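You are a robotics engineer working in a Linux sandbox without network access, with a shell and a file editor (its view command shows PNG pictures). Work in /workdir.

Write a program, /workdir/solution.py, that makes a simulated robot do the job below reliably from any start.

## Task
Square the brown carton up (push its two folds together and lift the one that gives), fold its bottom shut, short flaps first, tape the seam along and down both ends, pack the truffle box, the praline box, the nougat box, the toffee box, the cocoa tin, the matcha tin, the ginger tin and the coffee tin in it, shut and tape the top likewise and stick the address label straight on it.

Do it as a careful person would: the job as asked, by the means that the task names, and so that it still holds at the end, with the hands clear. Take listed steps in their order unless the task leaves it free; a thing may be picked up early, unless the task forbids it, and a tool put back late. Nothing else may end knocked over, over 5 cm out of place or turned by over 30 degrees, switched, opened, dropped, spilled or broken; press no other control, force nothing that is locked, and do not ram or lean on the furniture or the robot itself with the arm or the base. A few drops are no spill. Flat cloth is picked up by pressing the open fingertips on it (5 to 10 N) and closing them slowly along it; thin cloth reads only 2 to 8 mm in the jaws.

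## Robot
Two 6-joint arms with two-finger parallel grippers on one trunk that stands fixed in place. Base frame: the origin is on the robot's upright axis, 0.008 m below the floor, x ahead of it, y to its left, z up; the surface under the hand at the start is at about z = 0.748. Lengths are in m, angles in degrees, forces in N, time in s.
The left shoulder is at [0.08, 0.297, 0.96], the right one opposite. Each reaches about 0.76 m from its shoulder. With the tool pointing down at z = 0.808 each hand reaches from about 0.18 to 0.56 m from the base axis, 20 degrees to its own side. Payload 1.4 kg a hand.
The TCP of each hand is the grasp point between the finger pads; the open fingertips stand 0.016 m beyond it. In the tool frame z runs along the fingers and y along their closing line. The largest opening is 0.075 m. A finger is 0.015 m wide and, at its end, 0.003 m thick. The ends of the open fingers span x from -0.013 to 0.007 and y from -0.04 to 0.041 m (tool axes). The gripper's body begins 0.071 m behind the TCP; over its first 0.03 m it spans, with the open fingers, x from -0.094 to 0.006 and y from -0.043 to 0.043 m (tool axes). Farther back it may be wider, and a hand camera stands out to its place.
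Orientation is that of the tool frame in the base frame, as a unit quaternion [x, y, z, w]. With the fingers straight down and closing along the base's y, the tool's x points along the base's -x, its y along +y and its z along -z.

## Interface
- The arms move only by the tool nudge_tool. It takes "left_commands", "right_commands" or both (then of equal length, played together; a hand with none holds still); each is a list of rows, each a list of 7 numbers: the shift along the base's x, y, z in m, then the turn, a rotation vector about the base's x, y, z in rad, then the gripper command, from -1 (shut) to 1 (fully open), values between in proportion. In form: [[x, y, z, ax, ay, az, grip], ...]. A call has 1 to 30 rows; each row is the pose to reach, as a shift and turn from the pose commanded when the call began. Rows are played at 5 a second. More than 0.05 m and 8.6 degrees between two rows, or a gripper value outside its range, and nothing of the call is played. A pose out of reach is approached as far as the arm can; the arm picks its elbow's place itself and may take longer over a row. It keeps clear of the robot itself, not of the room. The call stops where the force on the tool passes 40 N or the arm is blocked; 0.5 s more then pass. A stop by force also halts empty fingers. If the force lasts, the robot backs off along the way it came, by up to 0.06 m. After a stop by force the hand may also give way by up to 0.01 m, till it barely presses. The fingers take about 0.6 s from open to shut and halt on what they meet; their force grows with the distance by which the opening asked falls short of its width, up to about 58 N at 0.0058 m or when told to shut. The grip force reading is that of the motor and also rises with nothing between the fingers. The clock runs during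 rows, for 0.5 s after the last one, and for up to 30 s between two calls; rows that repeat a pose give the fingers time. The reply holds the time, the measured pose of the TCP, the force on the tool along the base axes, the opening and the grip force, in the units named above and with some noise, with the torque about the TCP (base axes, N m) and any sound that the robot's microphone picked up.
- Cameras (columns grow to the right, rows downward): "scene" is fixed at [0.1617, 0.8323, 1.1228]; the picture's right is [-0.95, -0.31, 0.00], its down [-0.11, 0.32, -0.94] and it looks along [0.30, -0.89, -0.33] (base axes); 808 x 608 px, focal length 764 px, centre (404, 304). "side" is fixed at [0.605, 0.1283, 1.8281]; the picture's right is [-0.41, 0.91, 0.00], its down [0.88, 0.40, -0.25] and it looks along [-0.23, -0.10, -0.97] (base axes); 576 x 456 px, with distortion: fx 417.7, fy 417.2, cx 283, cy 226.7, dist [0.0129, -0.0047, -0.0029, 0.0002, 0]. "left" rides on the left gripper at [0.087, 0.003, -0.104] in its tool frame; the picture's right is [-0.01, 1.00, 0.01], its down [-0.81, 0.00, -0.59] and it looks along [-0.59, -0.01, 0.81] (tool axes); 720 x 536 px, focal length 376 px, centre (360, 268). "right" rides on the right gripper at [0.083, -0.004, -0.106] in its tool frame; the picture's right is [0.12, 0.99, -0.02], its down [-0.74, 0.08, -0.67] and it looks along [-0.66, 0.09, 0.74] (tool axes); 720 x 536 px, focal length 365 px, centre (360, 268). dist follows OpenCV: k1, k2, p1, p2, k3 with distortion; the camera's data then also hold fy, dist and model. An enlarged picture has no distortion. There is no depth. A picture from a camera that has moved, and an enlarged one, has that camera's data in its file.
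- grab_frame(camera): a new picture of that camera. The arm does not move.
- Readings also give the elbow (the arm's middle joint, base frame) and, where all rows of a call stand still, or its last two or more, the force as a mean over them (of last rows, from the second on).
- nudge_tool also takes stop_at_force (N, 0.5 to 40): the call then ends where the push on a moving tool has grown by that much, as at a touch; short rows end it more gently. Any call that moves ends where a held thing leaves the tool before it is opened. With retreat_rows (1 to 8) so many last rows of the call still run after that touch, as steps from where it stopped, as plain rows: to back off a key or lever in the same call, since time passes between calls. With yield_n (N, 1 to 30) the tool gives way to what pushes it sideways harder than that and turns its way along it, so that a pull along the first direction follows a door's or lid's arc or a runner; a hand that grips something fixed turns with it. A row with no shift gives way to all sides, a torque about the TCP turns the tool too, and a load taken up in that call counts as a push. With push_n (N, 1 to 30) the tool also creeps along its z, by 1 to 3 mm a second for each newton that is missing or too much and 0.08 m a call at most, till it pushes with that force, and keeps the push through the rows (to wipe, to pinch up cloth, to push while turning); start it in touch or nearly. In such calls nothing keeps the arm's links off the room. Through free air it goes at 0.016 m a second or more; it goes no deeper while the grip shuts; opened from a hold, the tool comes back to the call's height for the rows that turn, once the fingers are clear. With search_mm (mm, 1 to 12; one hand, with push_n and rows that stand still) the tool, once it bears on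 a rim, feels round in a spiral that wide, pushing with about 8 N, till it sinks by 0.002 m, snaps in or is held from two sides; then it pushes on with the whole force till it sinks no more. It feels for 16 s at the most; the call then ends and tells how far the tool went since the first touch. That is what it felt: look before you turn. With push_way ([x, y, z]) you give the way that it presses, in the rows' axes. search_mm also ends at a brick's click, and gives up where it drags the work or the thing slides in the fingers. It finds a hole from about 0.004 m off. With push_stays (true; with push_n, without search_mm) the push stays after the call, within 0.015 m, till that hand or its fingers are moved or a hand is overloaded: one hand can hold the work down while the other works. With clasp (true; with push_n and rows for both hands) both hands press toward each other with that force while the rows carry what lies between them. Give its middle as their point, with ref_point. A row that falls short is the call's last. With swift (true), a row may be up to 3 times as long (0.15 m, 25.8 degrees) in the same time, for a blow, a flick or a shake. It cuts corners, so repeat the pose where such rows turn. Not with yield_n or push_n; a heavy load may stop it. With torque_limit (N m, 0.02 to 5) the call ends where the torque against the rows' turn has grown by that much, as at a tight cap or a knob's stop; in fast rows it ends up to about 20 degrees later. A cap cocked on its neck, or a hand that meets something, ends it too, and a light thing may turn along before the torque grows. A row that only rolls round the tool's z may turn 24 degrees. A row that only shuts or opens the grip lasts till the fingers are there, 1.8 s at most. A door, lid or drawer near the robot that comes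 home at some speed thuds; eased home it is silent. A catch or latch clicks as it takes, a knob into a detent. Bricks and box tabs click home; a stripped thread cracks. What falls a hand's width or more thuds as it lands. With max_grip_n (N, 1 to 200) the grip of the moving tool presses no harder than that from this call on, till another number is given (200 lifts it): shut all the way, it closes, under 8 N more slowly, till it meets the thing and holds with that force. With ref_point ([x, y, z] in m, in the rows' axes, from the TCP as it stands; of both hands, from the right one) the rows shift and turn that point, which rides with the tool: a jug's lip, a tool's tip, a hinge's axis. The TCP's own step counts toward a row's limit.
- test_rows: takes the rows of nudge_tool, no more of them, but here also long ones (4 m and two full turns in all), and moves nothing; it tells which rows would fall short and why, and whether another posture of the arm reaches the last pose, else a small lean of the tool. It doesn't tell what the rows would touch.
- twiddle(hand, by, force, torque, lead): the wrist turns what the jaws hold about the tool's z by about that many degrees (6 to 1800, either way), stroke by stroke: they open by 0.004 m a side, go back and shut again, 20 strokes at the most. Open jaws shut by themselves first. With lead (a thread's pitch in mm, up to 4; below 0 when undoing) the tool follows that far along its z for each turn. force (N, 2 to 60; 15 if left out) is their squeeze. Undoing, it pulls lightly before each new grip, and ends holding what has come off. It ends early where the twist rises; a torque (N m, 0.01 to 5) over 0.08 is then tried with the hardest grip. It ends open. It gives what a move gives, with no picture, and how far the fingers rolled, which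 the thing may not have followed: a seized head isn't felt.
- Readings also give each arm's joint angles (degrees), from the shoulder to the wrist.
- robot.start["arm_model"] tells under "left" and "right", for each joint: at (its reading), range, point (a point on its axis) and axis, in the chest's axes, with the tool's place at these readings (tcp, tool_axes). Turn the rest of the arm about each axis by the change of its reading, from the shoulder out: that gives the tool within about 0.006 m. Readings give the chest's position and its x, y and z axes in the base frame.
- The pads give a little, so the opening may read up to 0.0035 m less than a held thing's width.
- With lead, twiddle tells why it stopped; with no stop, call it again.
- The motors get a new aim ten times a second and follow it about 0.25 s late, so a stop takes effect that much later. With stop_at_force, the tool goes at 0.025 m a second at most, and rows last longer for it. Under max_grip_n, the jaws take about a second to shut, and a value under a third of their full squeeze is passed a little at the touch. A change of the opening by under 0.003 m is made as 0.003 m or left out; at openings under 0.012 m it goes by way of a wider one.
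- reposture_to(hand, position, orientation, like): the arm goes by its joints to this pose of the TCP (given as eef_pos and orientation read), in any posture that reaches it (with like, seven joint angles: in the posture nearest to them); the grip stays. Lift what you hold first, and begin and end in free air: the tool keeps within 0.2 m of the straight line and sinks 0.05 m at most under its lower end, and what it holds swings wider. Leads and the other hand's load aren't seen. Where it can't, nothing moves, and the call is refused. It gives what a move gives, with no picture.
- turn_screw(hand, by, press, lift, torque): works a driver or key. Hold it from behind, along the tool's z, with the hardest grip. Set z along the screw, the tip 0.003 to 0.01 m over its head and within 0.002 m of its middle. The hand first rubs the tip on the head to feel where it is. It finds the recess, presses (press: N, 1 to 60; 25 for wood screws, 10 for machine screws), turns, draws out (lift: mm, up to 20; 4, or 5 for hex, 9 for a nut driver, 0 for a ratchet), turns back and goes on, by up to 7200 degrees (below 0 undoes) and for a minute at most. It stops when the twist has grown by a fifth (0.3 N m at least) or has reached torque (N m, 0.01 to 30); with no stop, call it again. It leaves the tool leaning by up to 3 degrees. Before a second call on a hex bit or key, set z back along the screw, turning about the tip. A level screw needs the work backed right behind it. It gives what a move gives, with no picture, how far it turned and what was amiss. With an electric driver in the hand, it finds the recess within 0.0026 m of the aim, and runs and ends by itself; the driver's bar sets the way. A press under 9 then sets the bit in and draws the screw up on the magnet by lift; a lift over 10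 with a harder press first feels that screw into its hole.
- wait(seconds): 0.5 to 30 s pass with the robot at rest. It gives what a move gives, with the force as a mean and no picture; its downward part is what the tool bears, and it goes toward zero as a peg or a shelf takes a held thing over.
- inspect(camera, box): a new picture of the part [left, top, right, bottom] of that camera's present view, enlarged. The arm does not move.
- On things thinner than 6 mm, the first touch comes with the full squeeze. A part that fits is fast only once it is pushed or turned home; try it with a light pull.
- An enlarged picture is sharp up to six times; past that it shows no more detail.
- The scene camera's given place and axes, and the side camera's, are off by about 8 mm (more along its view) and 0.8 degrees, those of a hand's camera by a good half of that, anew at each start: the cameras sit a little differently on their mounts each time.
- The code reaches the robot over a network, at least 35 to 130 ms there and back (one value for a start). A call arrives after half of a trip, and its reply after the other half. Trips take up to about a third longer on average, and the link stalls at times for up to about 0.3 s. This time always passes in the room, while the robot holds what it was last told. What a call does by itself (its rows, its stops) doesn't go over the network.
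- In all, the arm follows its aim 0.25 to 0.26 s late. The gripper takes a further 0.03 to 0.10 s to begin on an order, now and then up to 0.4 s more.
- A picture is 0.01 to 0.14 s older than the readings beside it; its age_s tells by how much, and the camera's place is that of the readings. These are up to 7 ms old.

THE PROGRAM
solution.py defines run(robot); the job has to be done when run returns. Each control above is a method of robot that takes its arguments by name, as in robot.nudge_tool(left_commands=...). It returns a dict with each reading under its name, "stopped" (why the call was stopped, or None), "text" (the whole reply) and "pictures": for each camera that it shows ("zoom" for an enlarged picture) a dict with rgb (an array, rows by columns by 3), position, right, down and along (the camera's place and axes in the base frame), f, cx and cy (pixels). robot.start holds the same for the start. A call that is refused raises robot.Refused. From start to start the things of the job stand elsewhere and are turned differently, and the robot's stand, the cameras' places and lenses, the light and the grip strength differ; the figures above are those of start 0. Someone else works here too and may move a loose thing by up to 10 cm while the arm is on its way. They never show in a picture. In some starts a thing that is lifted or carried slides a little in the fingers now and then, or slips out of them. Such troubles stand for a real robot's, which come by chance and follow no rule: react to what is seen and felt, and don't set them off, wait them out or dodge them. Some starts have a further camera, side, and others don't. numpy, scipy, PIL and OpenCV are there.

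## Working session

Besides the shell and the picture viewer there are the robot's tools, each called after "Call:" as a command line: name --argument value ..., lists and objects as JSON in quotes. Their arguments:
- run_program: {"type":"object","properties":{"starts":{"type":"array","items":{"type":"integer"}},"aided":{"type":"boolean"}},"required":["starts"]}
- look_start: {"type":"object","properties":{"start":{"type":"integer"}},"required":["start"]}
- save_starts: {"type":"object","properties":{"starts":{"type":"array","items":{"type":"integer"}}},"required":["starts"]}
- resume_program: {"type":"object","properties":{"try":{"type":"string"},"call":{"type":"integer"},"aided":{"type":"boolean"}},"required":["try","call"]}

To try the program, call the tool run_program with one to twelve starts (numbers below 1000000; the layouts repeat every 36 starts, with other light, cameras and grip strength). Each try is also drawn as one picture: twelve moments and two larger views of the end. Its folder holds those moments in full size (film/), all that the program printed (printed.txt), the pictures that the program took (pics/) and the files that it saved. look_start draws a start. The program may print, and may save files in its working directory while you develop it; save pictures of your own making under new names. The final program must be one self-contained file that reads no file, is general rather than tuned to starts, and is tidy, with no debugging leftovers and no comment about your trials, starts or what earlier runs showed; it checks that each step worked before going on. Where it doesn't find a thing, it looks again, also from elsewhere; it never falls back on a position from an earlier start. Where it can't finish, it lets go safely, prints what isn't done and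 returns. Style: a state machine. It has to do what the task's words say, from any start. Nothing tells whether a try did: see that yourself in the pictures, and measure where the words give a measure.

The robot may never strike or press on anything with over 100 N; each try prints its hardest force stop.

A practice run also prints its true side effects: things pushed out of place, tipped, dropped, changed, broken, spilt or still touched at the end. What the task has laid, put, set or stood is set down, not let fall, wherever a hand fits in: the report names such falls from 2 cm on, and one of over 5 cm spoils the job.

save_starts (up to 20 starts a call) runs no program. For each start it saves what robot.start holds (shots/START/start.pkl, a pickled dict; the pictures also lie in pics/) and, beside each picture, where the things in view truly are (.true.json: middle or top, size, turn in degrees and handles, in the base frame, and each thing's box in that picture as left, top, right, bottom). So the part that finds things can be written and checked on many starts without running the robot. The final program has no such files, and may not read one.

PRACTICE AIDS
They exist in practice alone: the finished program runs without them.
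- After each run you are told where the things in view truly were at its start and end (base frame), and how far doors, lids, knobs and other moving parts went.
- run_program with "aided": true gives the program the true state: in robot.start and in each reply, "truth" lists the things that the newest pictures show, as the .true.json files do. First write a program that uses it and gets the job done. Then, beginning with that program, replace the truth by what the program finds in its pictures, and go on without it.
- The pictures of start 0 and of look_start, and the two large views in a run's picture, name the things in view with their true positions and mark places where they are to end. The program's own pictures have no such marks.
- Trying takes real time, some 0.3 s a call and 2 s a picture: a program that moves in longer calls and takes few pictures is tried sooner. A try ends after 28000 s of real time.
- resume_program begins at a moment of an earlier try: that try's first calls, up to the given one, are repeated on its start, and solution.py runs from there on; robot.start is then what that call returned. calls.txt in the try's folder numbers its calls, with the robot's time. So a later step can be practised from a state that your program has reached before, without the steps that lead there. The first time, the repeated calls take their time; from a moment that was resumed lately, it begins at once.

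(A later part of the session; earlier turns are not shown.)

```bash
cd /workdir; cat /tmp/rb.py; cat /tmp/rb2.py; cat dev/dry.py | head -150; cat dev/dr.sh; cat /tmp/dry_before.txt | head -60
```

```text
import sys; sys.path.insert(0,'/workdir/dev')
from dry import *
for n in map(int,sys.argv[1:]):
    j=Dry(n,LAY[n]); j.survey(); s='%d card%s'%(n,mm(j.card.pose.p[:2]))
    for closed,packing in ((False,False),(True,False)):
        p=j.work_place(Carton(closed=closed),packing)
        f=[j.fit_for_shutting(p.placed(p.foot+(dx,dy,0),p.pose.yaw+a)) for dx,dy,a in product((-.006,.006),(-.006,.006),(-2.5,2.5))]
        s+=' | %s%.0f %.2f min %.2f bad %d'%(mm(p.foot[:2]),p.pose.yaw,j.fit_for_shutting(p),min(f),sum(k<=0 for k in f))
    print(s,flush=True)
import sys; sys.path.insert(0,'/workdir/dev')
from dry import *
for a in sys.argv[1:]:
    n,closed=map(int,a.split(','))
    j=Dry(n,LAY[n]); j.survey(); c=Carton(closed=bool(closed)); print('layout',n,'closed',closed)
    ys=np.arange(.04,-.21,-.03); print('     '+' '.join('%11.2f'%y for y in ys))
    for x in np.arange(.52,.33,-.03):
        row=[]
        for y in ys:
            ok=[yaw for yaw in range(-62,-5,2) if taping_plan().best(j.right,c.placed(vec(x,y,j.table.z),yaw).pose,j.fixed()).merit>.1 and j.fit_for_shutting(c.placed(vec(x,y,j.table.z),yaw),.1)>.1]
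            row.append('%3d..%3d %2.0f'%(ok[0],ok[-1],100*j.fit_for_shutting(c.placed(vec(x,y,j.table.z),ok[len(ok)//2]))) if ok else ' '*11)
        print('%.2f '%x+' '.join(row),flush=True)
"""Dry run: ideal robot, beliefs are true."""
from u import *
import u, traceback
class Fake:
    class Refused(Exception): pass
    def __init__(s,n):
        s.start=dict(start_of(n)); s.t=0
        s.P={h:Pose(s.start[h+'_eef_pos'],Rotation.from_quat(s.start[h+'_orientation']).as_matrix()) for h in ('left','right')}; s.w={h:.075 for h in s.P}
    def nudge_tool(s,**k):
        r=dict(stopped=None,text='heard: rip')
        for h in s.P:
            if h+'_commands' in k:
                c=k[h+'_commands'][-1]; n=len(k[h+'_commands'])
                s.P[h]=Pose(s.P[h].p+c[:3],expm(c[3:6])@s.P[h].R); s.w[h]=(c[6]+1)/2*.075
            r.update({h+'_eef_pos':s.P[h].p,h+'_orientation':Rotation.from_matrix(s.P[h].R).as_quat(),h+'_ft_force':np.zeros(3),h+'_gripper_width':max(s.w[h],s.job.want.get(h,0)),h+'_gripper_force':0})
        s.t+=n*.2+.7
        return r
STIFFNESS[:]=1e6; VERBOSE=[0]
Label.refine=lambda s,v,g: setattr(s,"pose",g) or True
class Dry(Job):
    def __init__(s,n,lay):
        s.want={}; f=Fake(n); f.job=s; super().__init__(f); s.lay=lay; s.out=[]
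    def calibrate(s):
        L=s.lay; s.table=Table.__new__(Table); s.table.pose=flat(*L['table']); s.table.z=L['carton'][2]
        s.carton=Carton(corner=2).placed(L['carton'][:3],L['carton'][3],True); return []
    def peer(s,arm=None): return s.look(arm)
    def find(s,t,views,*a): t.pose=flat((*s.lay[t.name.replace('tape ','').replace('label ','')][0][:2],s.table.z),s.lay[t.name.replace('tape ','').replace('label ','')][1]); return True
    def relocate(s,t,arm,g): t.pose=g; s.want.clear(); s.out.append('D'); return True
    def bare_spots(s): return 0
    def review_goods(s): list(s.tour(s.left,np.mean([g.pose.p for g in s.goods],0)))
    def look(s,arm=None):
        s.robot.t+=2; v=View.__new__(View); v.doubt=0; v.given=v.pose=Pose(); return v
    def fit_carton(s,views,guess,*a): return (1.3 if guess is s.carton else .5),guess,{v:Pose() for v in views}
    def confirm(s,t,arm):
        if t is not s.feeder and s.state!='return_gun' or t is s.gun and norm(t.pose.p-s.gun_home.p)>.01: s.want[arm.name]=.046 if isinstance(t,Good) else .02
        return Pose()
    def tow_gun(s,shift):
        s.out.append('TOW'+mm(shift[:2])); super().tow_gun(shift); s.want.clear()
    def release(s,arm,o): s.want.pop(arm.name,0); super().release(arm,o)
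    def approach(s,*steps,**k):
        s.low=min([s.low]+[st.merit for st in steps]); super().approach(*steps,**k)
    def shift_good(s,g,*a):
        p=g.pose.p; super().shift_good(g,*a); s.out.append('g'+(g.name[:3]+mm(p[:2])+mm(g.pose.p[:2]))*VERBOSE[0])
    def turn_gun(s,*a): super().turn_gun(*a); s.out.append('GUN%d(%.2f,%.2f,%.0f)'%(s.gun_turned,*s.gun.pose.p[:2],s.gun.pose.yaw))
    def slide(s,g): super().slide(g); s.out.append('S(%.2f,%.2f,%.0f)'%(*g.foot[:2],g.pose.yaw))
    def see_roller(s): return Z
    def carry_toward(s,*t): super().carry_toward(*t); s.out.append('C(%.2f,%.2f,%.0f)'%(*s.carton.pose.p[:2],s.carton.pose.yaw))
def dry(n,lay,tb=False):
    j=Dry(n%100,lay); t0=time.time(); last=None
    try:
        while j.state:
            if j.state!=last: j.low=1; t1=time.time(); last=j.state; k=0
            j.state=getattr(j,j.state)(); k+=1
            check(k<25,'loop')
            if j.state!=last: j.out.append('%s:%.1f'%(last,j.low)+('/%.0fs'%(time.time()-t1) if time.time()-t1>3 else ''))
        r='ok'
    except Trouble as e:
        r='FAIL %s: %s @%s'%(j.state,e,[f.name for f in traceback.extract_tb(e.__traceback__)][2:-1])
    print(n,r,'cpu %.0f sim %.0f'%(time.time()-t0,j.robot.t),' '.join(j.out),flush=True)
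    return j
LAY=pickle.load(open('/workdir/dev/layouts.pkl','rb'))
if __name__=='__main__':
    for n in map(int,sys.argv[1:]) if sys.argv[1:] else LAY: dry(n,LAY[n])
#!/bin/bash
cd /workdir/dev; a=(); b=(); i=0; for n in ${@:-1 2 4 7 9 10 11 13 14 15 16 17}; do if ((i++%2)); then a+=($n); else b+=($n); fi; done
: > /tmp/d1.txt; ([ ${#a[@]} -gt 0 ] && timeout 550 python3 dry.py ${a[@]} > /tmp/d1.txt 2>&1 &  timeout 550 python3 dry.py ${b[@]} > /tmp/d2.txt 2>&1; wait); cat /tmp/d1.txt /tmp/d2.txt | sed -E 's/ [a-z_]*:(1.0|0.[6-9])(\/[0-9]s)?//g; s/0\././g' | cut -c1-420
1 ok cpu 29 sim 1663 g g g g D GUN1(.37,-.67,28) g prepare:.1/8s C(.45,-.15,-46) g S(.43,-.16,-76) turn_over:.4/5s C(.43,.05,-120) set_up:.3 pack:.3 C(.48,-.13,-44)
3 ok cpu 42 sim 1598 g g GUN1(.53,-.54,36) C(.43,-.13,-46) g S(.43,-.13,-76) turn_over:.4/5s C(.36,.04,-116) pack:.3 C(.48,-.13,-44) S(.40,-.04,-29)/21s
5 ok cpu 26 sim 1658 g g g GUN1(.56,-.51,36) S(.46,.02,-80) C(.41,.01,-80) C(.43,-.13,-46) stand:.5 g g S(.43,-.13,-76) turn_over:.4/6s C(.42,.05,-120) set_up:.3 pack:.3 C(.48,-.13,-44) S(.40,-.10,-59)
7 ok cpu 27 sim 1675 g g g g GUN1(.34,-.71,20) S(.46,-.04,-94) C(.41,-.04,-94) C(.43,-.13,-46) stand:.5 g S(.43,-.13,-76) turn_over:.4/7s C(.42,.05,-120) set_up:.3 pack:.3 C(.48,-.13,-44)
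9 ok cpu 31 sim 1667 g g g N D GUN1(.32,-.70,20) C(.42,-.13,-46) S(.40,-.13,-76) turn_over:.4/7s C(.40,.02,-120) set_up:.5 g pack:.3/3s C(.48,-.13,-44) S(.40,.02,-89) label:.4/5s
11 ok cpu 24 sim 1651 g g g g g GUN1(.48,-.46,44) prepare:.4/6s square:.4 C(.45,-.15,-46) g gather:.3 S(.43,-.16,-76) turn_over:.4/5s C(.43,.05,-120) set_up:.3 pack:.3 C(.48,-.13,-44)
13 ok cpu 26 sim 1661 g g g GUN1(.43,-.65,20) prepare:.5/8s C(.48,-.13,-43) g g g D g gather:.0 S(.43,-.13,-76) turn_over:.4/4s C(.46,.05,-120) pack:.3 C(.48,-.13,-44)
15 ok cpu 32 sim 1686 g g g D g D g D g D g g GUN1(.44,-.65,20) prepare:.0/13s square:.4 C(.48,-.12,-43) g S(.49,-.13,-76) turn_over:.4/5s C(.46,.05,-120) pack:.3 C(.48,-.13,-44)
17 ok cpu 28 sim 1734 g g g g GUN1(.42,-.53,36) square:.3 S(.55,.17,-93) C(.50,.17,-93) C(.42,-.13,-46) stand:.4 g g S(.40,-.13,-76) turn_over:.4/5s C(.42,.05,-120) set_up:.4 pack:.3 C(.48,-.13,-44) S(.52,-.10,-44) label:.4 S(.46,-.04,-44)
19 ok cpu 26 sim 1598 g g GUN1(.42,-.55,52) C(.43,-.13,-46) stand:.5 g S(.43,-.13,-76) turn_over:.4/7s C(.42,.05,-120) set_up:.3 pack:.3 C(.48,-.13,-44) S(.52,-.07,-44)
21 ok cpu 36 sim 1663 g g GUN1(.51,-.54,36) C(.43,-.13,-46) g g g gather:.4 S(.43,-.13,-76) turn_over:.4/5s C(.42,.05,-120) set_up:.3 pack:.3 C(.48,-.13,-44) S(.40,-.04,-59) label:.5/14s
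24 ok cpu 24 sim 1728 g g GUN1(.25,-.67,-4) g g prepare:.3/5s C(.43,-.13,-46) stand:.5 g g S(.43,-.13,-76) turn_over:.4/5s C(.40,.04,-96) C(.42,.05,-120) g pack:.3 C(.48,-.13,-44)
26 ok cpu 26 sim 1700 g g GUN1(.43,-.61,28) prepare:.3/4s S(.43,-.01,-85) C(.38,-.01,-85) C(.43,-.13,-46) stand:.5 g g S(.43,-.13,-76) turn_over:.4/6s C(.42,.05,-120) set_up:.3 pack:.3 C(.48,-.13,-44) S(.49,-.07,-44)
28 ok cpu 24 sim 1583 g g GUN1(.44,-.64,28) C(.42,-.13,-46) g S(.40,-.13,-76) turn_over:.4/6s C(.42,.05,-120) set_up:.4 pack:.3 C(.48,-.13,-44)
30 ok cpu 29 sim 1679 g g g g GUN1(.46,-.64,28) prepare:.5/5s S(.46,-.04,-101) C(.41,-.03,-101) C(.43,-.13,-46) stand:.5 g S(.43,-.13,-76) turn_over:.4/6s C(.42,.05,-120) set_up:.3 pack:.3 C(.48,-.13,-44) S(.46,-.10,-74) label:.4/4s
32 ok cpu 41 sim 1631 g g GUN1(.38,-.64,28) S(.43,-.07,-99) C(.38,-.06,-99) C(.42,-.13,-46) stand:.5 S(.40,-.13,-76) turn_over:.4/10s C(.42,.05,-120) set_up:.4 pack:.3/5s C(.48,-.13,-44) S(.40,-.10,-74) label:.4/5s
34 ok cpu 28 sim 1716 g g g g GUN1(.30,-.35,-76) S(.46,.02,-78) C(.41,.01,-78) C(.43,-.13,-46) stand:.5 g g g S(.43,-.13,-76) turn_over:.4/6s C(.42,.05,-120) set_up:.3 pack:.3 C(.48,-.13,-44) S(.49,-.07,-44)
0 ok cpu 44 sim 1616 g g N D GUN1(.55,-.55,-92)/20s S(.43,-.01,-89) C(.38,-.01,-89) C(.43,-.13,-46) stand:.5 g S(.43,-.13,-76) turn_over:.4/6s C(.42,.05,-120) set_up:.3 pack:.3/3s C(.43,-.18,-53)
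2 ok cpu 34 sim 1845 g g g g GUN1(.29,-.58,20) g D g D g prepare:.0/8s square:.3 S(.52,.05,-83) C(.47,.04,-83) C(.45,-.15,-46) stand:.4 g g g g g gather:.4 S(.43,-.16,-76) turn_over:.4/5s C(.44,.04,-96) g pack:.2 C(.48,-.13,-44) S(.46,-.10,-59) S(.46,-.07,-59)
4 ok cpu 30 sim 1698 g g g g g GUN1(.25,-.60,4) S(.43,.08,-69) C(.38,.06,-69) C(.43,-.13,-46) stand:.4 g S(.43,-.13,-76) turn_over:.4/7s C(.42,.05,-120) set_up:.3 pack:.3 C(.48,-.13,-44) S(.43,-.10,-44)
6 ok cpu 22 sim 1621 g g GUN1(.47,-.62,28) C(.43,-.13,-46) g g S(.43,-.13,-76) turn_over:.4/6s C(.42,.05,-120) set_up:.3 pack:.3 C(.48,-.13,-44)
8 ok cpu 28 sim 1673 g g g GUN1(.49,-.61,28) S(.46,-.01,-88) C(.41,-.01,-88) C(.43,-.13,-46) stand:.5 S(.43,-.13,-76) turn_over:.4/6s C(.42,.05,-120) set_up:.3 pack:.3 C(.48,-.13,-44) S(.46,-.10,-44)
10 ok cpu 28 sim 1774 g g g g g GUN1(.44,-.65,20) prepare:.5/7s S(.46,.05,-85) S(.49,.02,-85) C(.44,.02,-85) C(.43,-.13,-46) stand:.5 g g S(.43,-.13,-76) turn_over:.4/5s C(.42,.05,-120) set_up:.3 pack:.3/3s C(.48,-.13,-44) S(.49,-.10,-44)
12 ok cpu 25 sim 1639 g g GUN1(.47,-.62,20) S(.46,-.01,-83) C(.41,-.02,-83) C(.43,-.13,-46) stand:.5 S(.43,-.13,-76) turn_over:.4/6s C(.42,.05,-120) set_up:.3 pack:.3 C(.48,-.13,-44) S(.46,-.10,-44)
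14 ok cpu 29 sim 1702 g g g g g GUN1(.50,-.59,-108) g S(.46,-.04,-95) C(.41,-.04,-95) C(.43,-.13,-46) stand:.5 g S(.43,-.13,-76) turn_over:.4/6s C(.36,.04,-116) pack:.3 C(.48,-.13,-44) S(.40,-.10,-74) label:.5/4s
16 ok cpu 23 sim 1702 g g GUN1(.44,-.59,28) square:.3 C(.43,-.13,-46) g g S(.43,-.13,-76) turn_over:.4/5s C(.40,.04,-96) C(.42,.05,-120) pack:.3 C(.48,-.13,-44) S(.46,-.04,-44)
18 ok cpu 24 sim 1653 g GUN1(.27,-.60,4) C(.43,-.13,-46) g g S(.43,-.13,-76) turn_over:.4/6s C(.42,.05,-120) set_up:.3 pack:.3 C(.48,-.13,-44) S(.49,-.13,-44)
20 ok cpu 25 sim 1709 g g GUN1(.31,-.56,20) S(.46,-.04,-93) C(.41,-.04,-93) C(.43,-.13,-46) stand:.5 g g g S(.43,-.13,-76) turn_over:.4/5s C(.42,.05,-120) set_up:.3 pack:.3 C(.48,-.13,-44) S(.46,-.10,-44)
22 ok cpu 24 sim 1607 g g GUN1(.56,-.53,-92) g C(.43,-.13,-46) g g g S(.43,-.13,-76) turn_over:.4/6s C(.42,.05,-120) set_up:.3 pack:.3 C(.48,-.13,-44)
25 ok cpu 25 sim 1722 g g D g D GUN1(.35,-.59,28) g g prepare:.1/6s S(.46,.05,-85) S(.49,.02,-85) C(.44,.02,-85) C(.45,-.15,-46) stand:.5 g g S(.43,-.16,-76) turn_over:.4/5s C(.43,.05,-120) set_up:.3 pack:.3 C(.48,-.13,-44)
27 ok cpu 22 sim 1617 g GUN1(.48,-.59,36) C(.43,-.13,-46) g g g S(.43,-.13,-76) turn_over:.4/6s C(.42,.05,-120) set_up:.3 pack:.3 C(.48,-.13,-44) S(.43,-.10,-44)
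29 ok cpu 26 sim 1733 g GUN1(.43,-.59,28) C(.48,-.12,-43) stand:.4 g g D g g D g D g g D g D g gather:.0 S(.49,-.13,-76) turn_over:.4/4s C(.46,.05,-120) pack:.3 C(.48,-.13,-44) S(.49,-.04,-44)
31 ok cpu 25 sim 1675 g g D GUN1(.38,-.69,12) g prepare:.1/5s C(.42,-.13,-46) g g D g gather:.1 S(.40,-.13,-76) turn_over:.4/6s C(.42,.05,-120) set_up:.4 g pack:.3 C(.46,-.13,-44)
33 ok cpu 44 sim 1687 g g g g GUN1(.46,-.62,28)/10s S(.43,-.01,-86) C(.38,-.01,-86) C(.43,-.13,-46) stand:.5/4s S(.43,-.13,-76) turn_over:.4/9s C(.42,.05,-120) set_up:.3 g pack:.3/3s C(.48,-.13,-44) S(.40,-.04,-74) label:.4/4s
35 ok cpu 24 sim 1678 g g D GUN1(.49,-.61,28) g prepare:.1/5s C(.43,-.13,-46) g g g D g gather:.1 S(.43,-.13,-76) turn_over:.4/5s C(.43,.05,-120) set_up:.3 pack:.3 C(.48,-.13,-44) S(.43,-.10,-44)
```

```bash
cd /workdir; cat src/8_moving.py
```

```text
# ---------------------------------------------------------------- moving things about

def gap_to(points, radii, blocks):
    return min((block.distance(points) - radii).min() for block in blocks)


def zone_of(*parts, wider=0.):
    """Balls (x, y, z, radius) for the room that cartons and steps take."""
    return np.vstack([np.column_stack([part.swept[0][0], part.swept[1] - .02]) if isinstance(part, Step)
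                      else np.pad(part.points(), ((0, 0), (0, 1)), constant_values=.008 + wider) for part in parts])


def between(a, b, share, lift=0.):
    """The carton part of the way from one rest to another, with its lowest edge so high over the table."""
    yaw, roll = a.pose.yaw + wrap(b.pose.yaw - a.pose.yaw) * share, 90 * (a.lying + (int(b.lying) - a.lying) * share)
    carton = a.changed(tip_at(a.middle + (b.middle - a.middle) * share, rot(Z, yaw) @ rot(X, roll), vec(0, 0, -WALL / 2)))
    return a.changed(carton.pose + Z * (a.foot[2] + lift - carton.foot[2]))


class Mover(Cell):
    """Takes, carries and puts down the goods, the gun and the carton."""

    def __init__(self, robot):
        super().__init__(robot)
        self.gun_home, self.gun_taken, self.gun_turned, self.roller = None, None, False, None
        self.places, self.reserved, self.blocked = [], NOWHERE, Counter()

    def grid(self, xs, ys, step=.02):
        points = np.array([(x, y, self.table.z) for x in np.arange(*xs, step) for y in np.arange(*ys, step)])
        return points[self.table.inside(points) > 0]

    def surroundings(self):
        """What the carton and the hands have to keep clear of; the goods can be put aside."""
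        return self.fixed() + (self.gun.blocks() if self.gun_turned and not self.right.held else [])

    def room_for(self, carton):
        points = carton.points()
        return min((self.table.inside(points).min() + .035) / .04, gap_to(points, 0, self.surroundings()[1:] + ROBOT) / .025, 1)

    def in_the_way(self, zone):
        return [thing for thing in self.loose() if gap_to(zone[:, :3], zone[:, 3], thing.blocks()) < .008]

    def remoteness(self, points):
        """How far points are from the left arm's base."""
        return np.linalg.norm((points - self.left.chain.base)[..., :2], axis=-1)

    def by_distance(self, things):
        return sorted(things, key=lambda thing: self.remoteness(thing.pose.p))

    def make_room(self, zone, needed=True):
        """Put aside what stands in a zone; if it is not needed yet, only as much as there is room for. Tells whether it moved anything."""
        moved = False
        for thing in self.by_distance(self.in_the_way(zone)):
            if thing is self.gun:
                self.turn_gun(zone)
            elif needed or len(self.spots_aside(thing, zone)) > 2:
                self.shift_good(thing, zone)
            else:
                continue
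            moved = True
        return moved

    def grasp(self, thing, step, opening, force):
        arm = step.arm
        self.approach(step, opening=opening)
        slip = self.confirm(thing, arm)
        above, there = (aim.within(slip) for aim in step.aims)
        self.go({arm: [above, there]}, speed=.07, hold=1)
        self.settle(arm, tolerance=.002, tries=3)
        check(norm(arm.lag()) < .007, f'the hand does not get down to the {thing.name}')
        self.jaws(arm, 0, hold=5, max_grip_n=force)
        check(thing.WIDTHS[0] < arm.width < thing.WIDTHS[1], f'the {thing.name} is not in the jaws')
        arm.held, arm.grip = thing, thing.pose.inv() @ there.pose

    def lift(self, arm):
        self.back_off({arm: Z * .04 - arm.aim.pose.R[:, 2] * .015}, .06)
        check(arm.width > arm.held.WIDTHS[0], f'the {arm.held.name} slipped from the jaws')

    def lower_good(self, step):
        """Bring a good down to just over the table, and up again if it meets something before."""
        arm, (above, end) = step.arm, step.aims
        self.approach(step)
        self.go({arm: end + Z * .007}, speed=.08, hold=1)
        if arm.lag()[2] < -.011:
            self.go({arm: above})
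            self.unknown.append(Block(end.pose @ arm.grip.inv(), (.03, .03, .02)))
            raise Trouble(f'something lies where the {arm.held.name} is to go')
        self.settle(arm, tries=2)

    def lower_gun(self, step):
        """A gun that has sagged in the jaws touches early. They then ease, so that it swings back."""
        arm, (above, end) = step.arm, step.aims
        self.move(arm, above.pose, None, step.swept)
        for aim in (above, end + Z * .025, end + Z * .007):
            self.go({arm: aim}, speed=.08, hold=1)
            if arm.lag()[2] < -.006 and norm(arm.lag()) > .012:
                self.jaws(arm, 0, hold=5, max_grip_n=6)

    def release(self, arm, opening):
        thing, pose = arm.held, arm.pose @ arm.grip.inv()
        thing.pose, arm.held = flat((*pose.p[:2], self.table.z), pose.yaw), None
        self.go({arm: arm.aim.exerting(opening=opening)}, hold=3)

    def put_down(self, step, opening):
        arm = step.arm
        (self.lower_gun if arm.held is self.gun else self.lower_good)(step)
        self.go({arm: step.aims[-1].exerting(-Z * (arm.held.WEIGHT + .8))}, speed=.03, hold=1)
        self.release(arm, opening)
        self.back_off({arm: Z * .07})

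    # the goods

    def picking(self, arm, good, tilt, short=0., askew=False, least=0.):
        return picking_plan(good.square, tilt, short, askew).best(arm, good.pose, self.blocks(good), None, least)

    def take_good(self, good, step):
        askew = good.square and abs(wrap(bearing(step.aims[1].pose.R[:, 1]) - good.pose.yaw, 90)) > 5
        self.grasp(good, step, Arm.FULL if askew else .064, 10)

    def take_anyhow(self, arm, good, slant):
        """Take a good by the best grip that this hand finds, so that it can be stood upright if that can be. Tells whether it did."""
        step = righting_plan().best(arm, good.pose, self.blocks(good), None, .2) if good.lying else Step()
        if step.merit > 0:
            self.take_good(good, step)
            arm.grip, good.lying = Good.ON_SIDE.inv() @ arm.grip, False
            return True
        grips = [(1 - abs(tilt - slant) / 100 - short * 15, (tilt, short, not good.lying))
                 for tilt in (0, 15, 30, 40, 46, -16, -28) for short in {0, .006 * (tilt < 40)}]
        grip = pick_best(grips, lambda grip, least: self.picking(arm, good, *grip, max(least, .15)).merit)
        if grip:
            self.take_good(good, self.picking(arm, good, *grip))
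        return bool(grip)

    def drag_good(self, good):
        top = good.pose.p + Z * (2 * Good.ON_SIDE.p[2] if good.lying else Good.HEIGHT)
        step = finest(dragging_plan().best(arm, flat(top, bearing(top - arm.chain.base)), self.blocks(good)) for arm in self.arms)
        check(step.merit > 0, f'the hands cannot get at the {good.name}')
        self.approach(step, opening=0)
        arm, slip = step.arm, self.confirm(good, step.arm) @ top - top
        slip = max((slip, slip / 2, slip * 0), key=lambda slip: min(arm.reach(step.aims[1].pose + slip), 1))
        above, on, near = (aim + slip for aim in step.aims)
        self.go({arm: [above, on]}, speed=.04, hold=2)
        self.go({arm: [near, near.exerting() + Z * .03]}, speed=.03, hold=1)
        self.relocate(good, arm, good.pose + (near.pose.p - on.pose.p) * .7)

    def shift_good(self, good, zone=NOWHERE):
        """Put a good out of the way and handy for the left hand. One too far for it is passed on by the right hand, or drawn nearer."""
        slants = {self.left: 40 * (self.remoteness_aside(good, zone) > .53), self.right: 0}
        arm = next((arm for arm in self.arms if not arm.held and self.take_anyhow(arm, good, slants[arm])), None)
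        if arm:
            self.lift(arm)
            self.set_good_aside(arm, zone if arm is self.left else NOWHERE)
        else:
            self.drag_good(good)

    def spots_aside(self, good, zone):
        """Free spots for a good outside a zone, each with its worth."""
        spots = self.grid((.2, .72), (-.1, .75), .015)
        spots = spots[self.carton.halo().distance(spots) > 0]
        off = np.abs(self.remoteness(spots) - .35)
        free = np.min([block.distance(spots + Z * .02) for block in self.blocks(good)[1:] + ROBOT], 0)
        worth = np.min([(free - .036) / .03, (self.table.inside(spots) - .035) / .02, (self.clearance(zone)(spots) - .044) / .02], 0)
        worth = np.clip(worth, 0, 1) * np.maximum(1 - (off / .14) ** 2, .16 - off / 2)
        worth *= np.clip((self.clearance(self.reserved)(spots) - .03) / .025, .4, 1)
        return [(w, spot) for w, spot in zip(worth, spots) if w > 0]

    def remoteness_aside(self, good, zone):
        """How far off the best spot for a good is."""
        return max(((worth, self.remoteness(spot)) for worth, spot in self.spots_aside(good, zone)), default=(0, np.inf))[1]

    def set_good_aside(self, arm, zone=NOWHERE):
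        blocks, spots = self.blocks(), self.spots_aside(arm.held, zone)
        plan = Plan([(arm.held.lying * abs(yaw - 180) / 30, [Aim(flat(Z * z, yaw) @ arm.grip) for z in (.05, 0)])
                     for yaw in range(0, 360, 15)], .064)
        spot = pick_best([(worth, flat(spot, bearing(spot - arm.chain.base))) for worth, spot in spots],
                         lambda spot, least: plan.best(arm, spot, blocks, None, least).merit)
        check(spot, f'there is no room to put the {arm.held.name} aside')
        self.put_down(plan.best(arm, spot, blocks), min(arm.width + .018, Arm.FULL))

    def clearance(self, zone):
        """A function that tells how far points on the table are from the low part of a zone."""
        free, origin = np.ones(CELLS.shape[:2], np.uint8), CELLS[0, 0, :2]
        for x, y, _, radius in (zone[zone[:, 2] - zone[:, 3] < self.table.z + .08] - (*origin, 0, 0)) / CELL:
            cv2.circle(free, (round(y), round(x)), round(radius), 0, -1)
        far = cv2.distanceTransform(free, cv2.DIST_L2, 5) * CELL
        return lambda points: far[tuple(np.moveaxis(np.clip((points[..., :2] - origin) / CELL + .5, 0, vec(*far.shape) - 1).astype(int), -1, 0))]

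    # the tape gun

    def gun_step(self, pose, reverse, cartons=()):
        return gun_plan(reverse).best(self.right, pose, self.blocks(self.gun) + [block for carton in cartons for block in carton.blocks()])

    def take_gun(self, reverse):
        step = self.gun_step(self.gun.pose, reverse)
        check(step.merit > 0, 'the hand cannot get at the tape gun')
        self.grasp(self.gun, step, .045, 200)
        self.gun_home, self.gun_taken = self.gun_home or self.gun.pose, self.gun_taken or self.gun.pose
        self.roller = self.see_roller() if reverse else None
        self.lift(self.right)

    def see_roller(self):
        """Where in the tool's frame the roller of the gripped gun is seen to be."""
        arm, view = self.right, self.look(self.right)
        hand = arm.pose
        fit = max((Fit(lambda x: self.gun.solids(hand @ twist(x) @ arm.grip.inv()), (0, 0, 0, 0, sag, 0), (.003, .001, .003, .01, .12, .01),
                       [view], (40, 28, 18, 12, 8, 5, 4, 3)) for sag in (0, -.1, .1)), key=lambda fit: fit.share)
        return twist(fit.x) @ arm.grip.inv() @ Gun.ROLLER

    def towing(self, start, shift, least=0.):
        """The step that draws the gun over the table. Its way may be as tight as its start is."""
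        blocks, frames = self.blocks(self.gun), [start + shift * share for share in (0, 0, 0, 0, .5, 1)]
        first, *gaps = (gap_to(balls[:, :3], balls[:, 3], blocks[1:]) for balls in (self.gun.balls(start + shift * i / 7) for i in range(8)))
        room = min((min(gaps) - min(first - .008, 0)) / .015, (self.table.inside(frames[-1] @ Gun.BALANCE) - .03) / .02)
        step = towing_plan().best(self.right, frames, blocks, None, least) if room > least else Step()
        step.merit = min(step.merit, room)
        return step

    def tow_gun(self, shift):
        arm, gun = self.right, self.gun
        step = self.towing(gun.pose, shift)
        check(step.merit > 0, 'the hand cannot draw the tape gun along')
        self.approach(step, opening=0)
        slip = self.confirm(gun, arm)
        self.gun_home, aims = self.gun_home or gun.pose, [aim.within(slip) for aim in step.aims]
        self.go({arm: aims[1:4]}, speed=.04, hold=1)
        self.go({arm: [aim.exerting(aim.force + unit(shift) * 2.5) for aim in aims[3:]]}, speed=.04, hold=1)
        guess = gun.pose + (shift - arm.lag() * (1, 1, 0))
        self.back_off({arm: Z * .06})
        self.relocate(gun, arm, guess)

    def free_gun(self, grips):
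        """Draw the gun to the nearest place where the hand gets at its handle with one of these grips."""
        def merit(choice, least):
            way, far, start = heading(choice[0]), choice[1], self.gun.pose
            value = max(min(self.gun_step(start + way * (far - short), reverse).merit for short in (0, .008)) for reverse in grips)
            return min(value, self.towing(start, way * far, least).merit) if value > least else value

        choice = pick_best([(1 - far * 3, (way, far)) for way, far in product(range(0, 360, 6), np.geomspace(.02, .25, 16))], merit, .5)
        check(choice, 'the hand cannot get at the tape gun')
        self.tow_gun(heading(choice[0]) * choice[1])

    def gun_spot(self, zone, grips):
        """A free place for the gun in which the hand reaches it with these grips."""
        blocks, gun, choices = self.blocks(self.gun)[1:] + ROBOT, self.gun, []
        handles, needed, wanted = self.grid((.16, .6), (-.8, .1), .015), self.clearance(zone), self.clearance(self.reserved)
        for yaw in range(-180, 180, 8):
            R = rot(Z, yaw)
            places = handles - R @ vec(-.03, 0, 0)
            reach = np.min([self.right.chain.solve_all(places + R @ grip.p + Z * z, np.tile(R @ grip.R, (len(places), 1, 1)))[1]
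                            for grip in map(gun_grip, grips) for z in (0, .06)], 0)
            places, reach = places[reach > 4], reach[reach > 4]
            centres = places[:, None] + gun.BALLS[:, :3] @ R.T
            free = np.min([(block.distance(centres) - gun.BALLS[:, 3]).min(1) for block in blocks], 0)
            worth = np.min([np.minimum(reach / 16, 1), (free - .004) / .02, (self.table.inside(centres[:, :15]).min(1) - .01) / .03,
                            ((needed(centres) - gun.BALLS[:, 3]).min(1) - .012) / .025], 0)
            worth *= np.clip((wanted(centres) - gun.BALLS[:, 3]).min(1) / .025, .3, 1)
            worth *= 1 - np.linalg.norm(places - gun.pose.p, axis=1) * .4 - (places[:, 1] + .8) * .4
            choices += [(w, Pose(place, R)) for w, place in zip(worth, places) if w > 0]
        return pick_best(choices, lambda pose, _: min(self.gun_step(pose, reverse, self.places).merit for reverse in grips))

    def turn_gun(self, zone=NOWHERE):
        """Lay the gun where it can be taken either way round, or at least out of the way."""
        turned = self.gun_spot(zone, (False, True))
        spot, grips = turned or self.gun_spot(zone, (False,)), (False, True)[:1 + bool(turned)]
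        check(spot, 'there is no room to lay the tape gun')
        if all(self.gun_step(self.gun.pose, reverse).merit <= .1 for reverse in grips):
            self.free_gun(grips)
        self.take_gun(max(grips, key=lambda reverse: min(self.gun_step(self.gun.pose, reverse).merit, .1)))
        self.lay_gun(spot)
        self.gun_turned = bool(turned)

    def home_for_gun(self, carton):
        """The gun's own place, one close by that the hand has more room at, or the one it was drawn to; and its merit with the carton here."""
        blocks, column = self.fixed() + carton.blocks(), [Block(flat(carton.foot, carton.pose.yaw), (LONG / 2, SHORT / 2, 1))]

        def merit(pose, least=0.):
            balls = self.gun.balls(pose)
            room = min(gap_to(balls[:, :3], balls[:, 3], column) / .04, gap_to(balls[:, :3], balls[:, 3], blocks[1:]) / .01)
            return min(room, gun_plan(False).best(self.right, pose, blocks, None, least).merit) if room > least else 0

        pose = pick_best([(1 - norm((x, y)) * 20 - abs(turn) / 50, self.gun_home @ flat((x, y, 0), turn)) for x, y, turn in product(
            (-.01, 0, .01, .02, .03), (-.01, 0, .01), (-16, -8, 0, 8, 16))] + [(.05, self.gun_taken or self.gun_home)], merit, .6)
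        return pose, merit(pose) if pose else 0

    def lay_gun(self, pose):
        arm = self.right
        self.put_down(Step(1, arm, [Aim(pose @ arm.grip + Z * z) for z in (.045, 0)], arm.hand()), .045)

    # the carton

    def carrying(self, carton, goal, least=0.):
        """The best pinch of a flap by which the carton gets to a goal, and the carton on that way."""
        leads = (20, 20, 20, 20, 16, 10, 0) if carton.lying else (0,) * 5
        shares = np.linspace(0, 1, len(leads))
        stages = [between(carton, goal, share, .008 * carton.lying * (0 < share < 1)) for share in shares]
        blocks, frames = self.surroundings(), [stage.pose for stage in stages[:1] + stages]
        room = min(min(gap_to(stage.points(), 0, blocks[1:] + ROBOT) for stage in stages[1:]) / .015, 1)
        if room <= least:
            return Step(), stages
        step = finest(pinch_plan(side, round(carton.corner), leads).best(arm, frames, blocks, None, least)
                      for arm in self.arms for side in (('back',) if carton.lying else SIDES + ENDS * carton.closed)
                      if abs(carton.folds[side]) < 25)
        step.merit = min(step.merit, room)
        return step, stages

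    def goal_toward(self, carton, target):
        """Where to stand the carton next: at the target if one carry gets it there, else as near as can be."""
        choices = [(1 - abs(wrap(yaw - carton.pose.yaw)) / 900, (target.foot, yaw)) for yaw in (target.pose.yaw, target.pose.yaw + 180)]
        choices += [(.45 - norm(foot - target.foot) - abs(wrap(yaw - target.pose.yaw, 180)) / 500, (foot, yaw))
                    for foot in self.grid((.28, .58), (-.2, .2), .04) for yaw in carton.pose.yaw + np.arange(-60, 61, 20)]

        def merit(choice, least):
            goal = carton.placed(*choice)
            room = self.room_for(goal)
            return room if room <= least else min(room, self.carrying(carton, goal, least)[0].merit)

        choice = pick_best(choices, merit, .7)
        return choice and carton.placed(*choice)

    def fit_for_standing(self, carton, target, least=0.):
        """How well a lying carton can be stood up, at best right at the target."""
        goals = ((1, target.foot, target.pose.yaw), (.7, carton.foot + carton.pose.R[:, 2] * .03, carton.pose.yaw))
        return max(worth * self.carrying(carton, carton.placed(foot, yaw), least)[0].merit for worth, foot, yaw in goals)

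    def sliding(self, start, goal, least=0.):
        frames = [flat(carton.foot, carton.pose.yaw) for carton in (between(start, goal, share) for share in (0, 0, 0, 0, .25, .5, .75, 1))]
        blocks = self.table.blocks(.011) + self.surroundings()[1:]
        shape = round(start.corner), start.lying, start.closed, *(round(fold / 45) * 45 for fold in start.folds.values())
        if start.collapsed:
            pairs = [[pressing_plan(arm.side, middle) for arm in self.arms] for middle in (0, -.09, .09)]
        else:
            pairs = [[sliding_plan(arm.side, arm.side * across, *shape) for arm in self.arms] for across in ((0,) if start.lying else (1, -1))]
        return max(([plan.best(arm, frames, blocks, None, least) for plan, arm in zip(pair, self.arms)] for pair in pairs),
                   key=lambda steps: min(step.merit for step in steps))

    def sliding_goal(self, start, fitness, scope=1, wish=None):
        """A fit place to which both hands can slide the carton, as near as can be to its start or to a wish."""
        wish = wish or start

        def merit(choice, least):
            goal = start.placed(*choice, start.lying)
            value = self.room_for(goal)
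            if value > least:
                value = min(value, fitness(goal, least))
            return min(value, *(step.merit * 1.5 for step in self.sliding(start, goal, least / 1.5))) if value > least else value

        choice = pick_best([(1 - (norm(foot - wish.foot) * 2 + abs(turn) / 150) / scope, (foot, wish.pose.yaw + turn))
                            for foot in self.grid((.34, .56), (-.16, .2), .03 * scope) for turn in range(-30 * scope, 16, 15)], merit, .6)
        check(choice, 'there is no room to slide the carton to')
        return start.placed(*choice, start.lying)

    def next_rest(self, carton, target, care=1.):
        """Where the carton goes next on its way to a target, and the steps and stages of that move."""
        if carton.lying and self.fit_for_standing(carton, target) < .4 * care:
            goal = self.sliding_goal(carton, lambda goal, least: self.fit_for_standing(goal, target, least / .75) * .75)
            return goal, self.sliding(carton, goal), [between(carton, goal, share) for share in (.3, .6, 1)]
        goal = self.goal_toward(carton, target)
        check(goal, 'the hands cannot carry the carton from where it is')
        step, stages = self.carrying(carton, goal)
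        return goal, [step], stages[1:]

    def slide(self, goal):
        """Take the carton between both hands and slide it over the table."""
        steps = self.sliding(self.carton, goal)
        check(min(step.merit for step in steps) > 0, 'the hands cannot slide the carton')
        self.make_room(zone_of(*steps, goal, between(self.carton, goal, .5)))
        self.approach(*steps, opening=0 if goal.lying else .04)
        self.confirm_carton()
        self.carton, self.likely = goal, [self.carton]
        self.go({step.arm: step.aims[1:4] for step in steps}, speed=.04, hold=1)
        self.go({step.arm: step.aims[4:] for step in steps}, speed=.05, spin=15, hold=1)
        if goal.collapsed:
            return self.back_off(dict.fromkeys(self.arms, Z * .035))
        inward = {arm: unit(arm.aim.force * (1, 1, 0)) for arm in self.arms}
        for _ in range(0 if goal.lying else 2):
            give = np.mean([arm.lag() @ inward[arm] for arm in self.arms])
            for arm in self.arms:
                arm.urge((arm.lag() - inward[arm] * give) * (.8, .8, 0))
            self.play({arm: [arm.aim] * 2 for arm in self.arms})
        self.back_off({arm: Z * .01 - inward[arm] * (.025 if goal.lying else .035) for arm in self.arms})

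    def pinch(self, *steps):
        self.approach(*steps, opening=.045)
        self.confirm_carton()
        self.go({step.arm: step.aims[1] for step in steps}, speed=.06, hold=1)
        self.settle(*(step.arm for step in steps), tolerance=.003)
        for arm in (step.arm for step in steps):
            if self.carton.lying:
                self.nip(arm, arm.aim + Z * .045 * norm(arm.aim.pose.R[:2, 1]))
            else:
                self.jaws(arm, 0, hold=4, max_grip_n=200)
            check(arm.width < .008, 'the flap is not in the jaws')

    def unpinch(self, *arms):
        self.go({arm: arm.aim.exerting(opening=.035) for arm in arms}, hold=3)
        self.back_off({arm: Z * .03 - arm.aim.pose.R[:, 2] * .03 for arm in arms}, .06)

    def carry_toward(self, target, care):
        """Take the carton by a flap and stand it at the target, or else bring it nearer to that."""
        goal, steps, stages = self.next_rest(self.carton, target, care)
        if goal.lying:
            return self.slide(goal)
        step, = steps
        self.make_room(zone_of(step, *stages))
        self.pinch(step)
        self.carton, self.likely = goal.facing(target.pose.yaw), [self.carton]
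        stopped = self.go({step.arm: step.aims[2:]}, speed=.07, spin=20, hold=2)
        self.settle(step.arm, tolerance=.004, tries=1)
        self.unpinch(step.arm)
        check(not stopped, f'the carton was not carried all the way: {stopped}')
```

```bash
cd /workdir; sed -n 150,315p src/1_core.py
```

```text
        self.bend = math.atan2(pitch[2] - elbow[2], pitch[0] - elbow[0])
        centre = vec(yaw[0], roll[1], roll[2])
        self.wrist = self.tool.inv() @ centre
        self.sign = np.sign([self.axes[0, 2], 1, 1, 1, self.axes[4, 2], self.axes[5, 0]])
        links = [(1, shoulder + (elbow - shoulder) * s, .048 + .01 * s ** 3) for s in (0, .25, .5, .75, 1)]
        links += [(2, pitch - X * d, .04 + .06 * d) for d in (0, .05, .1, .15, .2)]
        links += [(3, centre + Z * .055, .04), (3, (pitch + centre) / 2 + Z * .035, .036)]
        self.link, self.link_ball = [k[0] for k in links], np.array([[*k[1], k[2]] for k in links])

    def frames(self, Q):
        """Turn and shift of each link for rows of joint angles."""
        R, t, out = np.eye(3)[None], np.zeros((1, 3)), []
        for axis, point, a in zip(self.axes, self.points, (np.atleast_2d(Q) - self.zero).T):
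            K = np.array([[0, -axis[2], axis[1]], [axis[2], 0, -axis[0]], [-axis[1], axis[0], 0]])
            step = np.eye(3) + np.sin(a)[:, None, None] * K + (1 - np.cos(a))[:, None, None] * (K @ K)
            t = t + (R @ (point - step @ point)[..., None])[..., 0]
            R = R @ step
            out.append((R, t))
        return out

    def joints(self, q):
        links = [Pose(t[0], R[0]) for R, t in self.frames(q)]
        return (links[-1] @ self.tool, np.array([k @ p for k, p in zip(links, self.points)]),
                np.array([k.R @ a for k, a in zip(links, self.axes)]))

    def pose(self, q):
        R, t = self.frames(q)[-1]
        return Pose(t[0], R[0]) @ self.tool

    def balls(self, Q, hand):
        """Centres (rows, balls, 3) and radii of the arm's balls, then of the given ones of the hand."""
        links = self.frames(Q)
        arm = np.stack([links[i][0] @ b[:3] + links[i][1] for i, b in zip(self.link, self.link_ball)], 1)
        R, t = links[-1]
        tool = (self.tool @ hand[:, :3]) @ R.transpose(0, 2, 1) + t[:, None]
        return np.concatenate([arm, tool], 1), np.r_[self.link_ball[:, 3], hand[:, 3]]

    def solve_all(self, P, R):
        """Joint angles for rows of tool places and axes, and their margins in degrees (below 0: out of reach)."""
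        w = P + R @ self.wrist - self.base
        turn = np.arctan2(w[:, 1], w[:, 0])
        c, s = np.cos(turn), np.sin(turn)
        yaw = np.arcsin(np.clip(c * R[:, 1, 2] - s * R[:, 0, 2], -1, 1))
        pitch = (np.arctan2(-R[:, 2, 2], c * R[:, 0, 2] + s * R[:, 1, 2]) + np.pi / 2) % (2 * np.pi) - np.pi / 2
        roll = np.arctan2(c * R[:, 1, 0] - s * R[:, 0, 0], c * R[:, 1, 1] - s * R[:, 0, 1])
        a = np.hypot(w[:, 0], w[:, 1]) - (self.shoulder[0] - self.base[0]) - self.neck * np.cos(pitch)
        b = w[:, 2] - (self.shoulder[2] - self.base[2]) + self.neck * np.sin(pitch)
        d = np.hypot(a, b)
        elbow = np.arccos(np.clip((d * d - self.upper ** 2 - self.fore ** 2) / (2 * self.upper * self.fore), -1, 1))
        lift = np.arctan2(a, b) - np.arctan2(self.fore * np.sin(elbow), self.upper + self.fore * np.cos(elbow))
        elbow += self.bend - np.pi / 2
        Q = self.LEVEL + self.sign * np.column_stack([turn, lift, elbow, pitch - lift - elbow, yaw, roll])
        margin = np.degrees(np.minimum(Q - self.limits[:, 0], self.limits[:, 1] - Q).min(1))
        return Q, np.minimum(margin, (self.upper + self.fore - d) * 1000)

    def solve(self, pose):
        Q, margin = self.solve_all(pose.p[None], pose.R[None])
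        return Q[0], margin[0]

    def strain(self, q, forces):
        """How far the soft joints give while the arm exerts (force, point) pairs."""
        _, points, axes = self.joints(q)
        return sum(np.sum(axes * np.cross(at - points, force), 1) for force, at in forces) / STIFFNESS


# ---------------------------------------------------------------- room and paths

class Block:
    """An obstacle: a box with a pose and half sizes."""

    def __init__(self, pose, half):
        self.pose, self.half = pose, np.array(half, float)

    def distance(self, points):
        x, y, z = np.moveaxis(np.abs((points - self.pose.p) @ self.pose.R) - self.half, -1, 0)
        return np.sqrt(sum(np.maximum(d, 0) ** 2 for d in (x, y, z))) + np.minimum(np.maximum(np.maximum(x, y), z), 0)


ROBOT = [Block(Pose(middle), half) for middle, half in (
    ((.02, 0, .62), (.135, .445, .275)), ((.06, .3, .94), (.055, .06, .05)), ((.06, -.3, .94), (.055, .06, .05)),
    ((-.03, 0, 1.2), (.035, .04, .5)), ((-.03, 0, 1.56), (.12, .12, .1)))]


def gap_between(a, b):
    """Least gap between two sets of balls, row by row."""
    squares = (a[0] ** 2).sum(2)[:, :, None] + (b[0] ** 2).sum(2)[:, None] - 2 * a[0] @ b[0].swapaxes(1, 2)
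    return (np.sqrt(np.abs(squares)) - a[1][:, None] - b[1]).reshape(len(squares), -1).min(1)


class Space:
    """The room as one arm has it, with its hand's balls and the other arm's. The robot keeps its body clear of open fingers."""
    OPEN_FINGERS = hand_balls(.075)[[4, 5, 10, 11, 18, 19, 24, 25]] + (0, 0, 0, .012)

    def __init__(self, chain, hand, blocks, other=None):
        self.chain, self.hand, self.blocks, self.other = chain, np.vstack([hand, self.OPEN_FINGERS]), ROBOT + list(blocks), other
        self.slack = np.r_[np.full(len(chain.link), .008), np.clip(np.linalg.norm(self.hand[:, :3], axis=1) * .05, 0, .008)]
        self.middles, self.spans = np.array([(b.pose.p, np.abs(b.pose.R) @ b.half) for b in self.blocks]).swapaxes(0, 1)

    def gaps(self, Q):
        """The least gap in each posture, as far as it is under 0.03 m."""
        centres, radii = self.chain.balls(Q, self.hand)
        centres, radii, own = centres[:, 2:], (radii + self.slack)[2:], len(self.chain.link) - 2
        low, high = centres.min(0), centres.max(0)
        middle, span = (low + high) / 2, (high - low) / 2 + radii[:, None] + .03
        real = -len(self.OPEN_FINGERS)
        gap = np.minimum(.03, .02 + gap_between((centres[:, :3], radii[:3]), (centres[:, own:real], radii[own:real])))
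        close = (np.abs(middle - self.middles[:, None]) < span + self.spans[:, None]).all(2)
        close[:, 0] = close[len(ROBOT):, real:] = False
        for block, near in zip(self.blocks, close):
            if near.any():
                gap = np.minimum(gap, (block.distance(centres[:, near]) - radii[near]).min(1))
        if self.other is not None:
            close = (np.abs(middle - self.other[0][0, :, None]) < span + self.other[1][:, None, None]).all(2)
            close[:, real:] = False
            if close.any():
                near, theirs = close.any(0), close.any(1)
                gap = np.minimum(gap, gap_between((centres[:, near], radii[near]), (self.other[0][:, theirs], self.other[1][theirs])))
        return gap

    def route(self, q0, q1, margin=.02, shunned=()):
        """Joint way points from q0 to q1, round the shunned blocks if that can be. Near its ends the way may be as tight as they are."""
        ends, spaces = np.array([q0, q1]), [self] + ([Space(self.chain, self.hand, shunned)] if shunned else [])
        tights = [np.minimum(space.gaps(ends) - .001, margin) for space in spaces]

        def free(a, b):
            Q = np.linspace(a, b, int(np.abs(b - a).max() / .025) + 2)
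            wider = np.maximum(np.abs(Q[:, None] - ends).max(2) - .03, 0) * .03
            return all((space.gaps(Q) >= np.minimum((tight + wider).min(1), margin)).all() for space, tight in zip(spaces, tights))

        if free(q0, q1):
            return [q0, q1]
        rng = np.random.default_rng(0)
        low = np.maximum(self.chain.limits[:, 0] + .1, ends.min(0) - .8)
        high = np.minimum(self.chain.limits[:, 1] - .1, ends.max(0) + .8)
        low[2] = max(low[2], .5)
        trees = [[(q0, None)], [(q1, None)]]
        for i in range(500 if shunned else 2000):
            tree, other = trees[i % 2], trees[1 - i % 2]
            aim = rng.uniform(low, high)
            near = min(tree, key=lambda node: norm(node[0] - aim))
            new = near[0] + (aim - near[0]) * min(1, rng.uniform(.15, .7) / norm(aim - near[0]))
            if not free(near[0], new):
                continue
            tree.append((new, near))
            meet = min(other, key=lambda node: norm(node[0] - new))
            if free(new, meet[0]):
                halves = [[], []]
                for half, node in ((halves[i % 2], tree[-1]), (halves[1 - i % 2], meet)):
                    while node:
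                        half.append(node[0])
                        node = node[1]
                return shortened(halves[0][::-1] + halves[1], free, rng)
        return self.route(q0, q1, margin if shunned else margin / 2) if margin > .008 else None


def shortened(way, free, rng):
    for _ in range(60):
        if len(way) < 3:
            break
        i, j = sorted(rng.choice(len(way) - 1, 2, replace=False))
        a, b = (way[k] + (way[k + 1] - way[k]) * rng.uniform() for k in (i, j))
        if free(way[i], way[j + 1]):
            way = way[:i + 1] + way[j + 1:]
        elif free(a, b):
            way = way[:i + 1] + [a, b] + way[j + 1:]
    return way
```

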